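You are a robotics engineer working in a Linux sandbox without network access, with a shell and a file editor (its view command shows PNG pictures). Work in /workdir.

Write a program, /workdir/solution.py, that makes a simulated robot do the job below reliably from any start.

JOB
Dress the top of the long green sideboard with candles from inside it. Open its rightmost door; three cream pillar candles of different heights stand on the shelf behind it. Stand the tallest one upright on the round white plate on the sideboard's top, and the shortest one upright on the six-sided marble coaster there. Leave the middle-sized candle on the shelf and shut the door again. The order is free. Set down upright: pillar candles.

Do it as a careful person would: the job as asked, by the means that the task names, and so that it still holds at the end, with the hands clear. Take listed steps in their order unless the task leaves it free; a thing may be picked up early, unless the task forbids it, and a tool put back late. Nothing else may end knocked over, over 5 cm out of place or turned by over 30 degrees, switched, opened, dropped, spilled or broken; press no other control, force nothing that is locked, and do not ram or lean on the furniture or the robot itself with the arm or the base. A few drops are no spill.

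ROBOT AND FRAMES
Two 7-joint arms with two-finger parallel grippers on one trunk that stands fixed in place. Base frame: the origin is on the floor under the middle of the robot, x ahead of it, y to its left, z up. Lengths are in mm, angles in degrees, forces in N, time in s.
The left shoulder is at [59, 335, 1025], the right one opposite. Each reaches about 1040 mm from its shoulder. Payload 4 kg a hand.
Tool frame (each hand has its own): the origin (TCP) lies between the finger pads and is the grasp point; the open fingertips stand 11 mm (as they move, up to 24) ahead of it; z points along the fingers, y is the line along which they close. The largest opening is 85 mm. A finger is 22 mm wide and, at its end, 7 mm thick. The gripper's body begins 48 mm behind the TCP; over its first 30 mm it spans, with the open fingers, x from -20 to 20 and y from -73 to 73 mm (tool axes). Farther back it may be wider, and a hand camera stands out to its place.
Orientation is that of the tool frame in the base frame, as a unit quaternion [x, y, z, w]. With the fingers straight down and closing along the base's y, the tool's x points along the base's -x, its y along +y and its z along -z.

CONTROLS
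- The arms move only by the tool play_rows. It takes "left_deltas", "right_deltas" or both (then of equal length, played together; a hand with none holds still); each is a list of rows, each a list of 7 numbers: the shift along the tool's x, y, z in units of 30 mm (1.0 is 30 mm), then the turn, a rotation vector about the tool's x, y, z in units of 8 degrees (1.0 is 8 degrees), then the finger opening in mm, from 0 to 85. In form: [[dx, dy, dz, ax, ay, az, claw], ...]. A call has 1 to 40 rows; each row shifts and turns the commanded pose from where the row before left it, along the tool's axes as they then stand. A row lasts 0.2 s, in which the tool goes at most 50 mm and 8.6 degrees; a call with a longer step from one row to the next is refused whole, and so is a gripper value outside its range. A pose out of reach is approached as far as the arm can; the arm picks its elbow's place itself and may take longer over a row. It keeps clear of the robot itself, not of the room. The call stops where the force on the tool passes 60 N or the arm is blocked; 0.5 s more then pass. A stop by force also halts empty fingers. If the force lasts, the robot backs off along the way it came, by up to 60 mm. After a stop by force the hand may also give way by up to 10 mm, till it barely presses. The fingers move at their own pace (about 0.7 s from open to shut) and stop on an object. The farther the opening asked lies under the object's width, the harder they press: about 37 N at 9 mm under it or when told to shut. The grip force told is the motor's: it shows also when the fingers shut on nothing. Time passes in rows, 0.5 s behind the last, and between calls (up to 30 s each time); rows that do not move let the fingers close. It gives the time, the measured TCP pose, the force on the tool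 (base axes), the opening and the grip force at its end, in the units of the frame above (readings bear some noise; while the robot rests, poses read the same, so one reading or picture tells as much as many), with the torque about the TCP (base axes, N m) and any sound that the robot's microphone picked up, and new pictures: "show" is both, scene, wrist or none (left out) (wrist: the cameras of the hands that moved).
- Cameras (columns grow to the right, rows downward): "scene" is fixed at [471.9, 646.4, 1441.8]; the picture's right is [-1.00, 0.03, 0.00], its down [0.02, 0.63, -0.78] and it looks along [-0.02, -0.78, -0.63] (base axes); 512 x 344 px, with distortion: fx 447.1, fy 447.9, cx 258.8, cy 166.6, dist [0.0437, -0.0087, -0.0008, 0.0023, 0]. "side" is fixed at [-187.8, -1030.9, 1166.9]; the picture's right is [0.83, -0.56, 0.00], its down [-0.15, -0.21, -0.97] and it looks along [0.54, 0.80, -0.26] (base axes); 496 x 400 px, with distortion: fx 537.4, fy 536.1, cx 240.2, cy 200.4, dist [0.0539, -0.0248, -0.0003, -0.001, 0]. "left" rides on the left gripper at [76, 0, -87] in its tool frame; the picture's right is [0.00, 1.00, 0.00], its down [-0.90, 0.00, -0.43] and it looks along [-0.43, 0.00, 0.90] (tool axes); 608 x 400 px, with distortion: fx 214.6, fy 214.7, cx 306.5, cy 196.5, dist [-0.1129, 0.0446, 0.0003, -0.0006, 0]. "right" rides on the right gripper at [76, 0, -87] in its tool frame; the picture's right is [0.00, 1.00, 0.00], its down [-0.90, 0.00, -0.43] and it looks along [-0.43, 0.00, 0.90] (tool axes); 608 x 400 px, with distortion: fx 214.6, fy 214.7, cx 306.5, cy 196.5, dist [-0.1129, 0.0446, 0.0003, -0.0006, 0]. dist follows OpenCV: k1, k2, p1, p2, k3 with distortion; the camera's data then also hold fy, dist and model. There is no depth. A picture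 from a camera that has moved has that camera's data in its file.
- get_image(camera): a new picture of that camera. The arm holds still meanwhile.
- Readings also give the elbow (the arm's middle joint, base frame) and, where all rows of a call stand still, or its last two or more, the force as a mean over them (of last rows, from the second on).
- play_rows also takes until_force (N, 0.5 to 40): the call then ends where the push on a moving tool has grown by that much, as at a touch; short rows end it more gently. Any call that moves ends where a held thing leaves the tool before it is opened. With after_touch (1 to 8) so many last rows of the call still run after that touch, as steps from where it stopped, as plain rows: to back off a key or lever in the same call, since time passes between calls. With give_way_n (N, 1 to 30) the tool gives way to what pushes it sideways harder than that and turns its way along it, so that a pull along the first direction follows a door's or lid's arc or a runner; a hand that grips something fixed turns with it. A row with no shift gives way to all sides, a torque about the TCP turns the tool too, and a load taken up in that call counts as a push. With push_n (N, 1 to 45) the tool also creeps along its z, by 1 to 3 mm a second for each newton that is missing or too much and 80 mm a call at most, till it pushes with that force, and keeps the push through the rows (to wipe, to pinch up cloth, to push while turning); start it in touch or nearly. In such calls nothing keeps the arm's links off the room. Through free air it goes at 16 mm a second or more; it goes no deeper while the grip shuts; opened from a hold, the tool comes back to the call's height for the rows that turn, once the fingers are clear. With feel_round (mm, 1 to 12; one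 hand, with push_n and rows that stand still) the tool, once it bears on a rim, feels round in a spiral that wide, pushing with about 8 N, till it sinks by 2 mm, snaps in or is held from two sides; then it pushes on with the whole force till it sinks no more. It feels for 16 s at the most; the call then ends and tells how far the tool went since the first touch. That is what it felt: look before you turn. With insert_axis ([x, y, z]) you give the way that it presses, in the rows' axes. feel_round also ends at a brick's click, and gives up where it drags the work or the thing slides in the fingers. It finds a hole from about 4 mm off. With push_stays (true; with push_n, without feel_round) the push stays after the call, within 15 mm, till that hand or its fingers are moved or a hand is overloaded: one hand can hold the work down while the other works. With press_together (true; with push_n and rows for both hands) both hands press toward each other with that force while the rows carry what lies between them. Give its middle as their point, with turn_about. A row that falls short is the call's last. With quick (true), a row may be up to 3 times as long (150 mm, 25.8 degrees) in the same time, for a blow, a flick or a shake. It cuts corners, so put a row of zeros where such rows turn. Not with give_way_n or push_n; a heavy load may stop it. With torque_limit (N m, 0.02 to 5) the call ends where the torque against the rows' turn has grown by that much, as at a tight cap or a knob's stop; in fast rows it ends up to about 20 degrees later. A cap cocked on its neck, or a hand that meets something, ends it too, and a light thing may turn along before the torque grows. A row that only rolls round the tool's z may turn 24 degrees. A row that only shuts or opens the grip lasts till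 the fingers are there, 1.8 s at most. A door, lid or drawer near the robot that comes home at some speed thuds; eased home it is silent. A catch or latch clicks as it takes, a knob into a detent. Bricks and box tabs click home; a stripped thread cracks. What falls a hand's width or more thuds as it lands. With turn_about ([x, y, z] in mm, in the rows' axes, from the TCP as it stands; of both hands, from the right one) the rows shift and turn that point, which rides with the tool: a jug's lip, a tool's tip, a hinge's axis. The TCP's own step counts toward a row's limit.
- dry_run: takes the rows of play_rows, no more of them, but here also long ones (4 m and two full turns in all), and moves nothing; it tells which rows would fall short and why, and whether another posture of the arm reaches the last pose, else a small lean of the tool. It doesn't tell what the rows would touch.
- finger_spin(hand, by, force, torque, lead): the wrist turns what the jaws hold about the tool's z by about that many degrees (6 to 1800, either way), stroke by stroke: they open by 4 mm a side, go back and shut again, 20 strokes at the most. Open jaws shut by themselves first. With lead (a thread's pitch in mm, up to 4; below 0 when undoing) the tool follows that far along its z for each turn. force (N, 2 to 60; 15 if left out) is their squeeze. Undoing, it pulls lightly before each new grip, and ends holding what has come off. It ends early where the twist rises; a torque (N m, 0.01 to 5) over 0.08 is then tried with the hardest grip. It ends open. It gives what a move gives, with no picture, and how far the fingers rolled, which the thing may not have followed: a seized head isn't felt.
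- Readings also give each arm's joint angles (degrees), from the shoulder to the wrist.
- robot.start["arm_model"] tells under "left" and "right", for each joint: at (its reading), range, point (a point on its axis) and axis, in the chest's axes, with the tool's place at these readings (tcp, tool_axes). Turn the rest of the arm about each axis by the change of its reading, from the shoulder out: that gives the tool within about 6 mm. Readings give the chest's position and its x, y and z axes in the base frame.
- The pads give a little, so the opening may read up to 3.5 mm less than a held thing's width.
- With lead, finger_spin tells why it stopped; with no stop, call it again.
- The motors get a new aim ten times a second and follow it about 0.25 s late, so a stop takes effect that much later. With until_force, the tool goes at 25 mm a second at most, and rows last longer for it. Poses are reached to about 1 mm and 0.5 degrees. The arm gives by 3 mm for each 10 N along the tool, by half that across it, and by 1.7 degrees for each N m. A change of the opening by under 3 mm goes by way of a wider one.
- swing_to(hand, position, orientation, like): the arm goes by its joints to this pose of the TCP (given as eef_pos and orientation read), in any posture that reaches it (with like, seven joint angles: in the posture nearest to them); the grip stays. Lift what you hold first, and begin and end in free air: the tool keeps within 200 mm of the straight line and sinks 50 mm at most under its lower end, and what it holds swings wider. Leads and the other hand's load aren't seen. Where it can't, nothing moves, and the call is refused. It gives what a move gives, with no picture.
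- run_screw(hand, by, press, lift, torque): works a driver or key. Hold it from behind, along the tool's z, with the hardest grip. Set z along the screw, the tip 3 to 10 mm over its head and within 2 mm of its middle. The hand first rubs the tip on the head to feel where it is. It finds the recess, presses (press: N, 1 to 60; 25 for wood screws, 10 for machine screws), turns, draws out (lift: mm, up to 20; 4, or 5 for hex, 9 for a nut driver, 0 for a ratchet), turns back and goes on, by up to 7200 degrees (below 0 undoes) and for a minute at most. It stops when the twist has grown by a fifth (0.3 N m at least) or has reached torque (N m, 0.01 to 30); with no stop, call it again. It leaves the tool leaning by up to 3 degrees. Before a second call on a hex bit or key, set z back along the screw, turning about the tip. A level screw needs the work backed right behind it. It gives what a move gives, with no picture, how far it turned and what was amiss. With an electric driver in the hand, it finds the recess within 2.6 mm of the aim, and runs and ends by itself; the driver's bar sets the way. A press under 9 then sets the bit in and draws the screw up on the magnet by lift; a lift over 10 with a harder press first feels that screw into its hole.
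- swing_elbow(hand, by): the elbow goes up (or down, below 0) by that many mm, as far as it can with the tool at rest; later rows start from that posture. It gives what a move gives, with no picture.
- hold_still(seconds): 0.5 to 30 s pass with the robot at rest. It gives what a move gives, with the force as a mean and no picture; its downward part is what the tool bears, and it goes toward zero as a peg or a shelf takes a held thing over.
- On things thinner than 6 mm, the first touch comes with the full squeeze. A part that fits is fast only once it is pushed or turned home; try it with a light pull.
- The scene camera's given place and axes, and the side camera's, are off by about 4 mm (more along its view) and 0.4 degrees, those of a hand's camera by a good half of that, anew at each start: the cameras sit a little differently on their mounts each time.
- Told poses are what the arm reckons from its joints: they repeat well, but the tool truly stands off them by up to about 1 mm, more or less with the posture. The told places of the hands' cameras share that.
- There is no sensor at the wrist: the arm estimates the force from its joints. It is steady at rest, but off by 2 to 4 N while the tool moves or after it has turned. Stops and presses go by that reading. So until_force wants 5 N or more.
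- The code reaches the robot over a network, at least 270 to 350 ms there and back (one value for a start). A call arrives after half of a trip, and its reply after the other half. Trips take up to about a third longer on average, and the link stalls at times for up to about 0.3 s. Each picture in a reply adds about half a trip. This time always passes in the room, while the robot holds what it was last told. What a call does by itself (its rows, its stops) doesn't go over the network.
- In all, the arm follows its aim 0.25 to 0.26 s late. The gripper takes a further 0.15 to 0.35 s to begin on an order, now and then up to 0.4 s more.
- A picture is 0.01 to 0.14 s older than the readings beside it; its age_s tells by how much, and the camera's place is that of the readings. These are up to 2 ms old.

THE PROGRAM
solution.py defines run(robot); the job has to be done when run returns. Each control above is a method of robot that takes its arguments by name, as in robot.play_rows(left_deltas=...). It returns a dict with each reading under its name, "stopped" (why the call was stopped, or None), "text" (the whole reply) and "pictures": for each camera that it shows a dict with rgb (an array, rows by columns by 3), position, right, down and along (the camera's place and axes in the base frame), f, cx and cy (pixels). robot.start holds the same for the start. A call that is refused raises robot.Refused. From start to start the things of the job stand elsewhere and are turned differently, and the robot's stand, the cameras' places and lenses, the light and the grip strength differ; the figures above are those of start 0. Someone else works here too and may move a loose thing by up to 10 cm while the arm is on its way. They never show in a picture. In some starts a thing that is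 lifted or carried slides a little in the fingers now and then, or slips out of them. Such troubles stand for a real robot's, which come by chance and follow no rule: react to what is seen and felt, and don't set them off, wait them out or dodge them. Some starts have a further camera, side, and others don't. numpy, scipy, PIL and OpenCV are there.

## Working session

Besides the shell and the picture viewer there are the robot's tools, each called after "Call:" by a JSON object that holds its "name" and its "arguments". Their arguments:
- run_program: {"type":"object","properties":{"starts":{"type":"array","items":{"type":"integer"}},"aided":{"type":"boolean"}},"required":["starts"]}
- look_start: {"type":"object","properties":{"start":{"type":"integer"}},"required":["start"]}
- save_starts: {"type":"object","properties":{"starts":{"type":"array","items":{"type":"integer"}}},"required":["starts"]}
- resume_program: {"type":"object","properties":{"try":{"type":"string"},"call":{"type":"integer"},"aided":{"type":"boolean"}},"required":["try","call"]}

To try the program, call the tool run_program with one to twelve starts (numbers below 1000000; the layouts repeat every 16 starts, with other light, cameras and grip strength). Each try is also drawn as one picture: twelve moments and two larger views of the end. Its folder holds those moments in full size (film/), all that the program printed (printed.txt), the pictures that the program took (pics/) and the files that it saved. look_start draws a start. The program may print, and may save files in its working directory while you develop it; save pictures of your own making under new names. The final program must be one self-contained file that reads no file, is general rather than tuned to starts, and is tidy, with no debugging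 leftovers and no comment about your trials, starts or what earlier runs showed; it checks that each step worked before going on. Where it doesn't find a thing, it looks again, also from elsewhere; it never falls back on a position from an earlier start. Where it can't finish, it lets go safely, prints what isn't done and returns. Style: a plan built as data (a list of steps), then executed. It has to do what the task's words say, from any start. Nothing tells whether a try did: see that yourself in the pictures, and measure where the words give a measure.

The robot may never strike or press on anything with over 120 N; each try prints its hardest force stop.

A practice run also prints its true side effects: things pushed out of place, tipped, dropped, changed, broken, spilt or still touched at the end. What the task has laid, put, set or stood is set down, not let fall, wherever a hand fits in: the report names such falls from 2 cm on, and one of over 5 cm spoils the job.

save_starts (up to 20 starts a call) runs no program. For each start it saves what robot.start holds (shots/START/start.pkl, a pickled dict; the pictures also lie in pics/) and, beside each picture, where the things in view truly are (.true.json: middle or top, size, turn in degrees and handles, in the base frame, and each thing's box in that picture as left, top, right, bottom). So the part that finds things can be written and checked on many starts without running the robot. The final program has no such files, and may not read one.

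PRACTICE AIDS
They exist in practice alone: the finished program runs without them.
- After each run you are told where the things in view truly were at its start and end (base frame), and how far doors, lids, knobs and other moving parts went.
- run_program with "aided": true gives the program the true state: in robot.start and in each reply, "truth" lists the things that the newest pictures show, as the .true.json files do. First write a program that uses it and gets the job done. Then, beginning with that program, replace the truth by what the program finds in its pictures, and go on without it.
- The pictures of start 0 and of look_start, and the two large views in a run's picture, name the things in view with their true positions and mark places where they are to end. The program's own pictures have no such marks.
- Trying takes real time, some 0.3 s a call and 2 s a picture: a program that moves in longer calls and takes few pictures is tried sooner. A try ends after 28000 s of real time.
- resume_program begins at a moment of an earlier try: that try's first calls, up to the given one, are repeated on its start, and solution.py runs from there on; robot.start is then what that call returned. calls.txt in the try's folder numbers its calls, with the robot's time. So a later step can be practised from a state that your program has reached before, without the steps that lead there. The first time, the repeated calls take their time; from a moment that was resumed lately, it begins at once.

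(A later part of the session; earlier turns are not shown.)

```bash
cd /workdir && sed -n 1400,1708p solution.py; ls runs | tail -5
```

```text
    def is_placed(self, name, stand, first):
        """Look whether a candle stands upright in the middle of a stand."""
        candle = self.candles[name]
        outlook = Outlook(candle.foot + np.outer((0, 0.5, 1), UP) * candle.height, (280, 430), (25, 55), (-70, 70))
        self.candles[name] = self.search(f"the {name} candle on the top", lambda view: fit_candle(view, candle, 30),
                                         outlook, first)
        return length(self.candles[name].foot - self.see_stand(stand, first)) < STANDS[stand].leeway

    def routes_for(self, name, spots, manner, without=()):
        """Both arms' routes for a candle to one of the spots, best first."""
        room = self.room((name, *without), slack=manner.slack)
        routes = best_first(fetch_routes(self.arms[hand], self.posture(hand), room, self.candles[name], spots, manner,
                                         self.rng) for hand in HANDS if len(spots))
        return [route for route in routes if route["margin"] >= manner.least
                and (name != "middle" or abs(route["last"] - route["heading"]) <= 10)]

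    def choices(self, name, stand):
        """Errands that get a candle to its stand or nearer to it, as (routes, candle, stand), best first.

        Going straight there is better than first bringing the candle to a roomier spot on the shelf,
        and either is better than brushing a neighbour. A candle that only the fingertips reach is just
        brought forward. The last resort is to set the middle one aside.
        """
        candle, goal = self.candles[name], self.spot_on(stand)[None]
        for manner in (ROOMY, SNUG, BY_FINGERTIPS):
            if manner != BY_FINGERTIPS:
                yield self.routes_for(name, goal, manner), name, stand
            if candle.inside:
                yield self.routes_for(name, free_spots(self.room([name]), candle.foot), manner), name, None
        for wanted in self.routes_for(name, goal, ROOMY, without=["middle"])[:1] if candle.inside else ():
            room = replace(self.room(["middle"]), balls=self.arms[wanted["hand"]].volume(wanted["postures"]))
            for manner in (ROOMY, SNUG):
                yield self.routes_for("middle", free_spots(room, self.candles["middle"].foot), manner), "middle", None

    def run_errand(self, choices):
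        """Do the first errand that can be begun; tell which hand did it and what went wrong, if anything."""
        for routes, name, stand in choices:
            route = self.start_route(routes, stand)
            if route is not None:
                break
        else:
            raise Failure("neither arm has a clear way for the candle")
        if name == "middle" and self.middle_home is None:
            self.middle_home = self.candles[name].foot
        errand, trouble = Errand(self, route, name, stand), None
        try:
            errand.run()
        except Failure as failure:
            trouble = failure
            errand.turn_back()
        if self.candles[name].inside:
            self.find_candles()
        return errand.hand, trouble

    def fetch(self, name, stand):
        """Stand a candle on a stand, starting afresh whenever something changes on the way."""
        if name not in self.candles:
            self.find_candles()
        for _ in range(8):
            if self.candles[name].fallen:
                raise Failure("it slipped from the fingers and fell out of reach")
            hand, trouble = self.run_errand(self.choices(name, stand))
            if self.candles[name].z >= TOP_Z and self.is_placed(name, stand, (hand, other_hand(hand))):
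                return
        raise Failure(trouble or "it does not stand in the middle")

    def restore_middle(self):
        """Put the middle candle back where it stood, if it had to be set aside."""
        for _ in range(4):
            if self.middle_home is None or length(self.candles["middle"].foot - self.middle_home) < 30:
                return
            spots = self.middle_home + np.array([(0, 0, 0), (-18, 0, 0), (0, 18, 0), (0, -18, 0)])
            self.run_errand((self.routes_for("middle", spots, manner), "middle", None) for manner in (ROOMY, SNUG))
        raise Failure("it is not back in its place")


class Errand:
    """One hand's trip with one candle, to a stand or, with no stand, to another spot on the shelf."""

    def __init__(self, job, route, name, stand):
        self.job, self.route, self.name, self.stand = job, route, name, stand
        self.hand = route["hand"]
        self.height = job.candles[name].height
        self.grip = self.planned_grip = {key: route[key] for key in (*SEAT, "roll")}
        self.camera_bias = 0.0
        self.place = route["entry"]
        self.trail = [job.pose(self.hand)]
        self.taken_at = None

    def run(self):
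        self.close_in()
        self.lift()
        self.secure(DRAGGING)
        if self.stand is None:
            for leg in ("drawn", "before", "over"):
                self.go(self.route[leg], 15)
            place, gap = self.route["down"], self.route["gap"]
        else:
            if "outside" in self.route:
                self.carry_out()
            self.go(self.route["raised"], 30)
            place, gap = self.hover(), OPEN_GAP
        self.set_down(place, gap)
        self.withdraw(place, 110.0, LIFT)

    def go(self, place, stride, grip=None):
        """Move to a place. Where room is tight the hand keeps to the planned grip, however the candle sits."""
        pose = grip_pose(grip or self.planned_grip, place)
        self.job.move(self.hand, [pose], stride)
        self.place = place
        self.trail.append(pose)

    def holds(self):
        return self.job.asked_gap[self.hand] < HELD_GAP and abs(self.job.gap(self.hand) - HELD_GAP) < 6

    def close_in(self):
        """Bring the open fingers round the candle in short steps, with a look before each."""
        job, route, planned = self.job, self.route, self.job.candles[self.name]
        count = int(length(route["entry"] - route["stand off"]) / 60) + 2
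        places = [*np.linspace(route["entry"], route["stand off"], count)[1:],
                  *(drawn_back(route["grip"], back) for back in (85, 50, 0) if back < route["reach"])]
        for place in places:
            seen = fit_candle(job.look(self.hand), job.candles[self.name])
            if seen is None or length(seen.foot - planned.foot) > 18:
                raise Failure(f"the {self.name} candle is not where it was seen before")
            job.candles[self.name] = seen
            self.go(place + np.r_[seen.foot - planned.foot, 0.0], 15)

    def lift(self):
        """Grip the candle and lift it. While it still stands, its known seat shows how far the camera errs."""
        self.taken_at = len(self.trail), self.place
        self.job.set_gap(self.hand, CANDLE_SQUEEZE)
        if not self.holds():
            raise Failure("the fingers closed on no candle")
        self.note_load()
        seen = self.see_seat()
        if seen is not None:
            self.camera_bias = np.clip(seen - [self.grip[key] for key in SEAT], -6, 6)
        self.go(drawn_back(self.place, 0, self.route["lift"]), 8)

    def see_seat(self):
        """How the candle sits between the fingers; a camera that rides under the hand cannot tell."""
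        if self.grip["roll"]:
            return None
        return fit_grip(self.job.look(self.hand), self.job.pose(self.hand), self.grip, self.height)

    def check_grip(self):
        """Bring the grip up to date, and tell how far the candle has slid down or toward the fingertips."""
        if not self.holds():
            raise Failure(f"the {self.name} candle slipped from the fingers")
        seen = self.see_seat()
        if seen is not None:
            self.grip = {**self.grip, **dict(zip(SEAT, seen - self.camera_bias))}
            self.note_load()
        return max(self.grip[key] - self.planned_grip[key] for key in ("rise", "ahead"))

    def secure(self, limit):
        """If the candle has slid too far while it is low over a place to stand, set it down and grip it anew."""
        for _ in range(2):
            if self.check_grip() < limit:
                return
            place = self.place_below()
            self.set_down(place, self.route["gap"])
            self.grip = self.planned_grip
            self.trail = [grip_pose(self.grip, drawn_back(place, 55.0))]
            self.go(place, 8)
            self.lift()

    def carry_out(self):
        """Take the candle to the shelf's edge, make sure of the grip there, and go on out of the cupboard."""
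        way = [self.place, self.route["drawn"], self.route["outside"]]
        cut = 2 if way[1][0] > BRINK_U else 1
        inner, outer = way[cut - 1], way[cut]
        brink = outer + (inner - outer) * np.interp(BRINK_U, (outer[0], inner[0]), (0, 1))
        for place in (*way[1:cut], brink):
            self.go(place, 15)
        self.secure(LOOSE)
        for place in way[cut:]:
            self.go(place, 30)

    def note_load(self):
        """Tell the job which room the candle takes up in the hand."""
        centres = vectors(self.grip["ahead"], 0.0, np.linspace(15, self.height - 15, 5) - self.grip["rise"])
        self.job.loads[self.hand] = centres @ tool_axes(0.0, self.grip["pitch"], self.grip["roll"])

    def hover(self):
        """Bring the candle upright over the stand as that now lies, and give the place to set it down."""
        job, idle = self.job, other_hand(self.hand)
        arm, spot = job.arms[self.hand], job.spot_on(self.stand)
        self.check_grip()
        for _ in range(4):
            routes = placing_routes(arm, job.posture(self.hand), job.room([self.name]), self.grip, self.place,
                                    self.height, spot[None])
            route = next(routes.ranked(), None)
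            if route is None or not job.make_way(idle, arm.volume(route["postures"], grow=20)):
                raise Failure(f"the {self.hand} arm has no clear way to the {self.stand}")
            for leg in ("before", "over") if route["lead_in"] else ("over",):
                self.go(route[leg], 20, self.grip)
            spot = job.see_stand(self.stand, [idle], [idle])
            self.check_grip()
            place = np.r_[spot, route["last"]]
            over = drawn_back(place, 0, CARRY_Z - spot[2])
            (tcp, axes), (now, now_axes) = grip_pose(self.grip, over), job.pose(self.hand)
            if length(tcp - now) < 20 and np.degrees(length(turn_between(now_axes, axes))) < 6:
                self.go(over, 10, self.grip)
                return place
        raise Failure(f"the {self.stand} does not stay in one place")

    def set_down(self, place, gap):
        """Lower the candle till something bears it, and only then open the fingers."""
        job = self.job
        expected = grip_pose(self.grip, place)[0][2]
        for _ in range(4):
            tcp, axes = job.aim(self.hand)
            touched = job.glide(self.hand, [(vectors(*tcp[:2], expected - 30), axes)], 2.5, ease=False, until_force=8)
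            reached = job.pose(self.hand)[0][2]
            if not touched or not self.holds() or reached < expected + 3 or tcp[2] - reached < 2:
                break
        if not touched:
            raise Failure(f"nothing bears the {self.name} candle")
        self.release(place, gap)

    def release(self, place, gap):
        self.job.set_gap(self.hand, gap)
        self.job.loads.pop(self.hand, None)
        self.job.candles[self.name] = Candle(*place[:3], self.height)

    def withdraw(self, place, back, rise=0.0):
        """Draw the open fingers back from a candle that stands between them."""
        tcp, axes = self.job.pose(self.hand)
        self.trail = [(tcp + drawn_back(place, back, rise)[:3] - place[:3], axes)]
        self.job.move(self.hand, self.trail, 15)

    def place_below(self):
        """The place right under the fingers."""
        tcp, axes = self.job.pose(self.hand)
        heading = np.degrees(np.arctan2(axes[1, 2], axes[0, 2]))
        u, v, z = tcp + self.grip["ahead"] * direction(heading)
        return np.array([u, v, self.job.level_under(u, v, z), heading])

    def turn_back(self):
        """Get the hand free after a mishap: back along its trail, or straight back from a candle that it lost."""
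        job = self.job
        if self.holds():
            self.put_back()
        elif self.hand in job.loads:
            place = self.place_below()
            self.release(place, OPEN_GAP)
            self.withdraw(place, 0.0 if job.candles[self.name].fallen else 55.0)
        job.set_gap(self.hand, max(self.route["gap"], job.asked_gap[self.hand]))
        for pose in self.trail[::-1]:
            job.move(self.hand, [pose], 20)

    def put_back(self):
        """Set the held candle down where it was taken, or failing that on what lies right under it."""
        count, place = self.taken_at
        try:
            for pose in self.trail[:count - 1:-1]:
                self.job.move(self.hand, [pose], 15)
            del self.trail[count:]
            self.set_down(place, self.route["gap"])
        except Failure:
            place = self.place_below()
            if place[2] == 0:
                raise Failure(f"the {self.hand} hand keeps the {self.name} candle, which would fall here") from None
            self.set_down(place, self.route["gap"])
            self.withdraw(place, 55.0)


# ---------------------------------------------------------------- the plan

@dataclass(frozen=True)
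class Step:
    """A step of the plan. Later steps need a vital one; one that may wait is tried again after the next."""
    words: str
    action: object
    arguments: tuple = ()
    vital: bool = False
    may_wait: bool = False


PLAN = [
    Step("find the sideboard", Job.find_sideboard, vital=True),
    Step("find the plate and the coaster", Job.find_stands, vital=True),
    Step("open the rightmost door", Job.open_door, vital=True),
    Step("find the three candles", Job.find_candles),
    Step("stand the tallest candle on the plate", Job.fetch, ("tallest", "plate"), may_wait=True),
    Step("stand the shortest candle on the coaster", Job.fetch, ("shortest", "coaster")),
    Step("leave the middle-sized candle in its place", Job.restore_middle),
    Step("shut the door", Job.shut_door),
    Step("take the hands clear", Job.rest),
]


def run(robot):
    job, steps = Job(robot), list(PLAN)
    while steps:
        step = steps.pop(0)
        try:
            step.action(job, *step.arguments)
        except (Failure, robot.Refused) as failure:
            if step.may_wait and not job.loads:
                steps.insert(1, replace(step, may_wait=False))
                continue
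            print(f"Not done: {step.words} ({failure}).")
            if step.vital or job.loads:
                break
    for step in steps:
        print(f"Not done: {step.words}.")
025_start226
025_start227
025_start234
026_start225
026_start234
```

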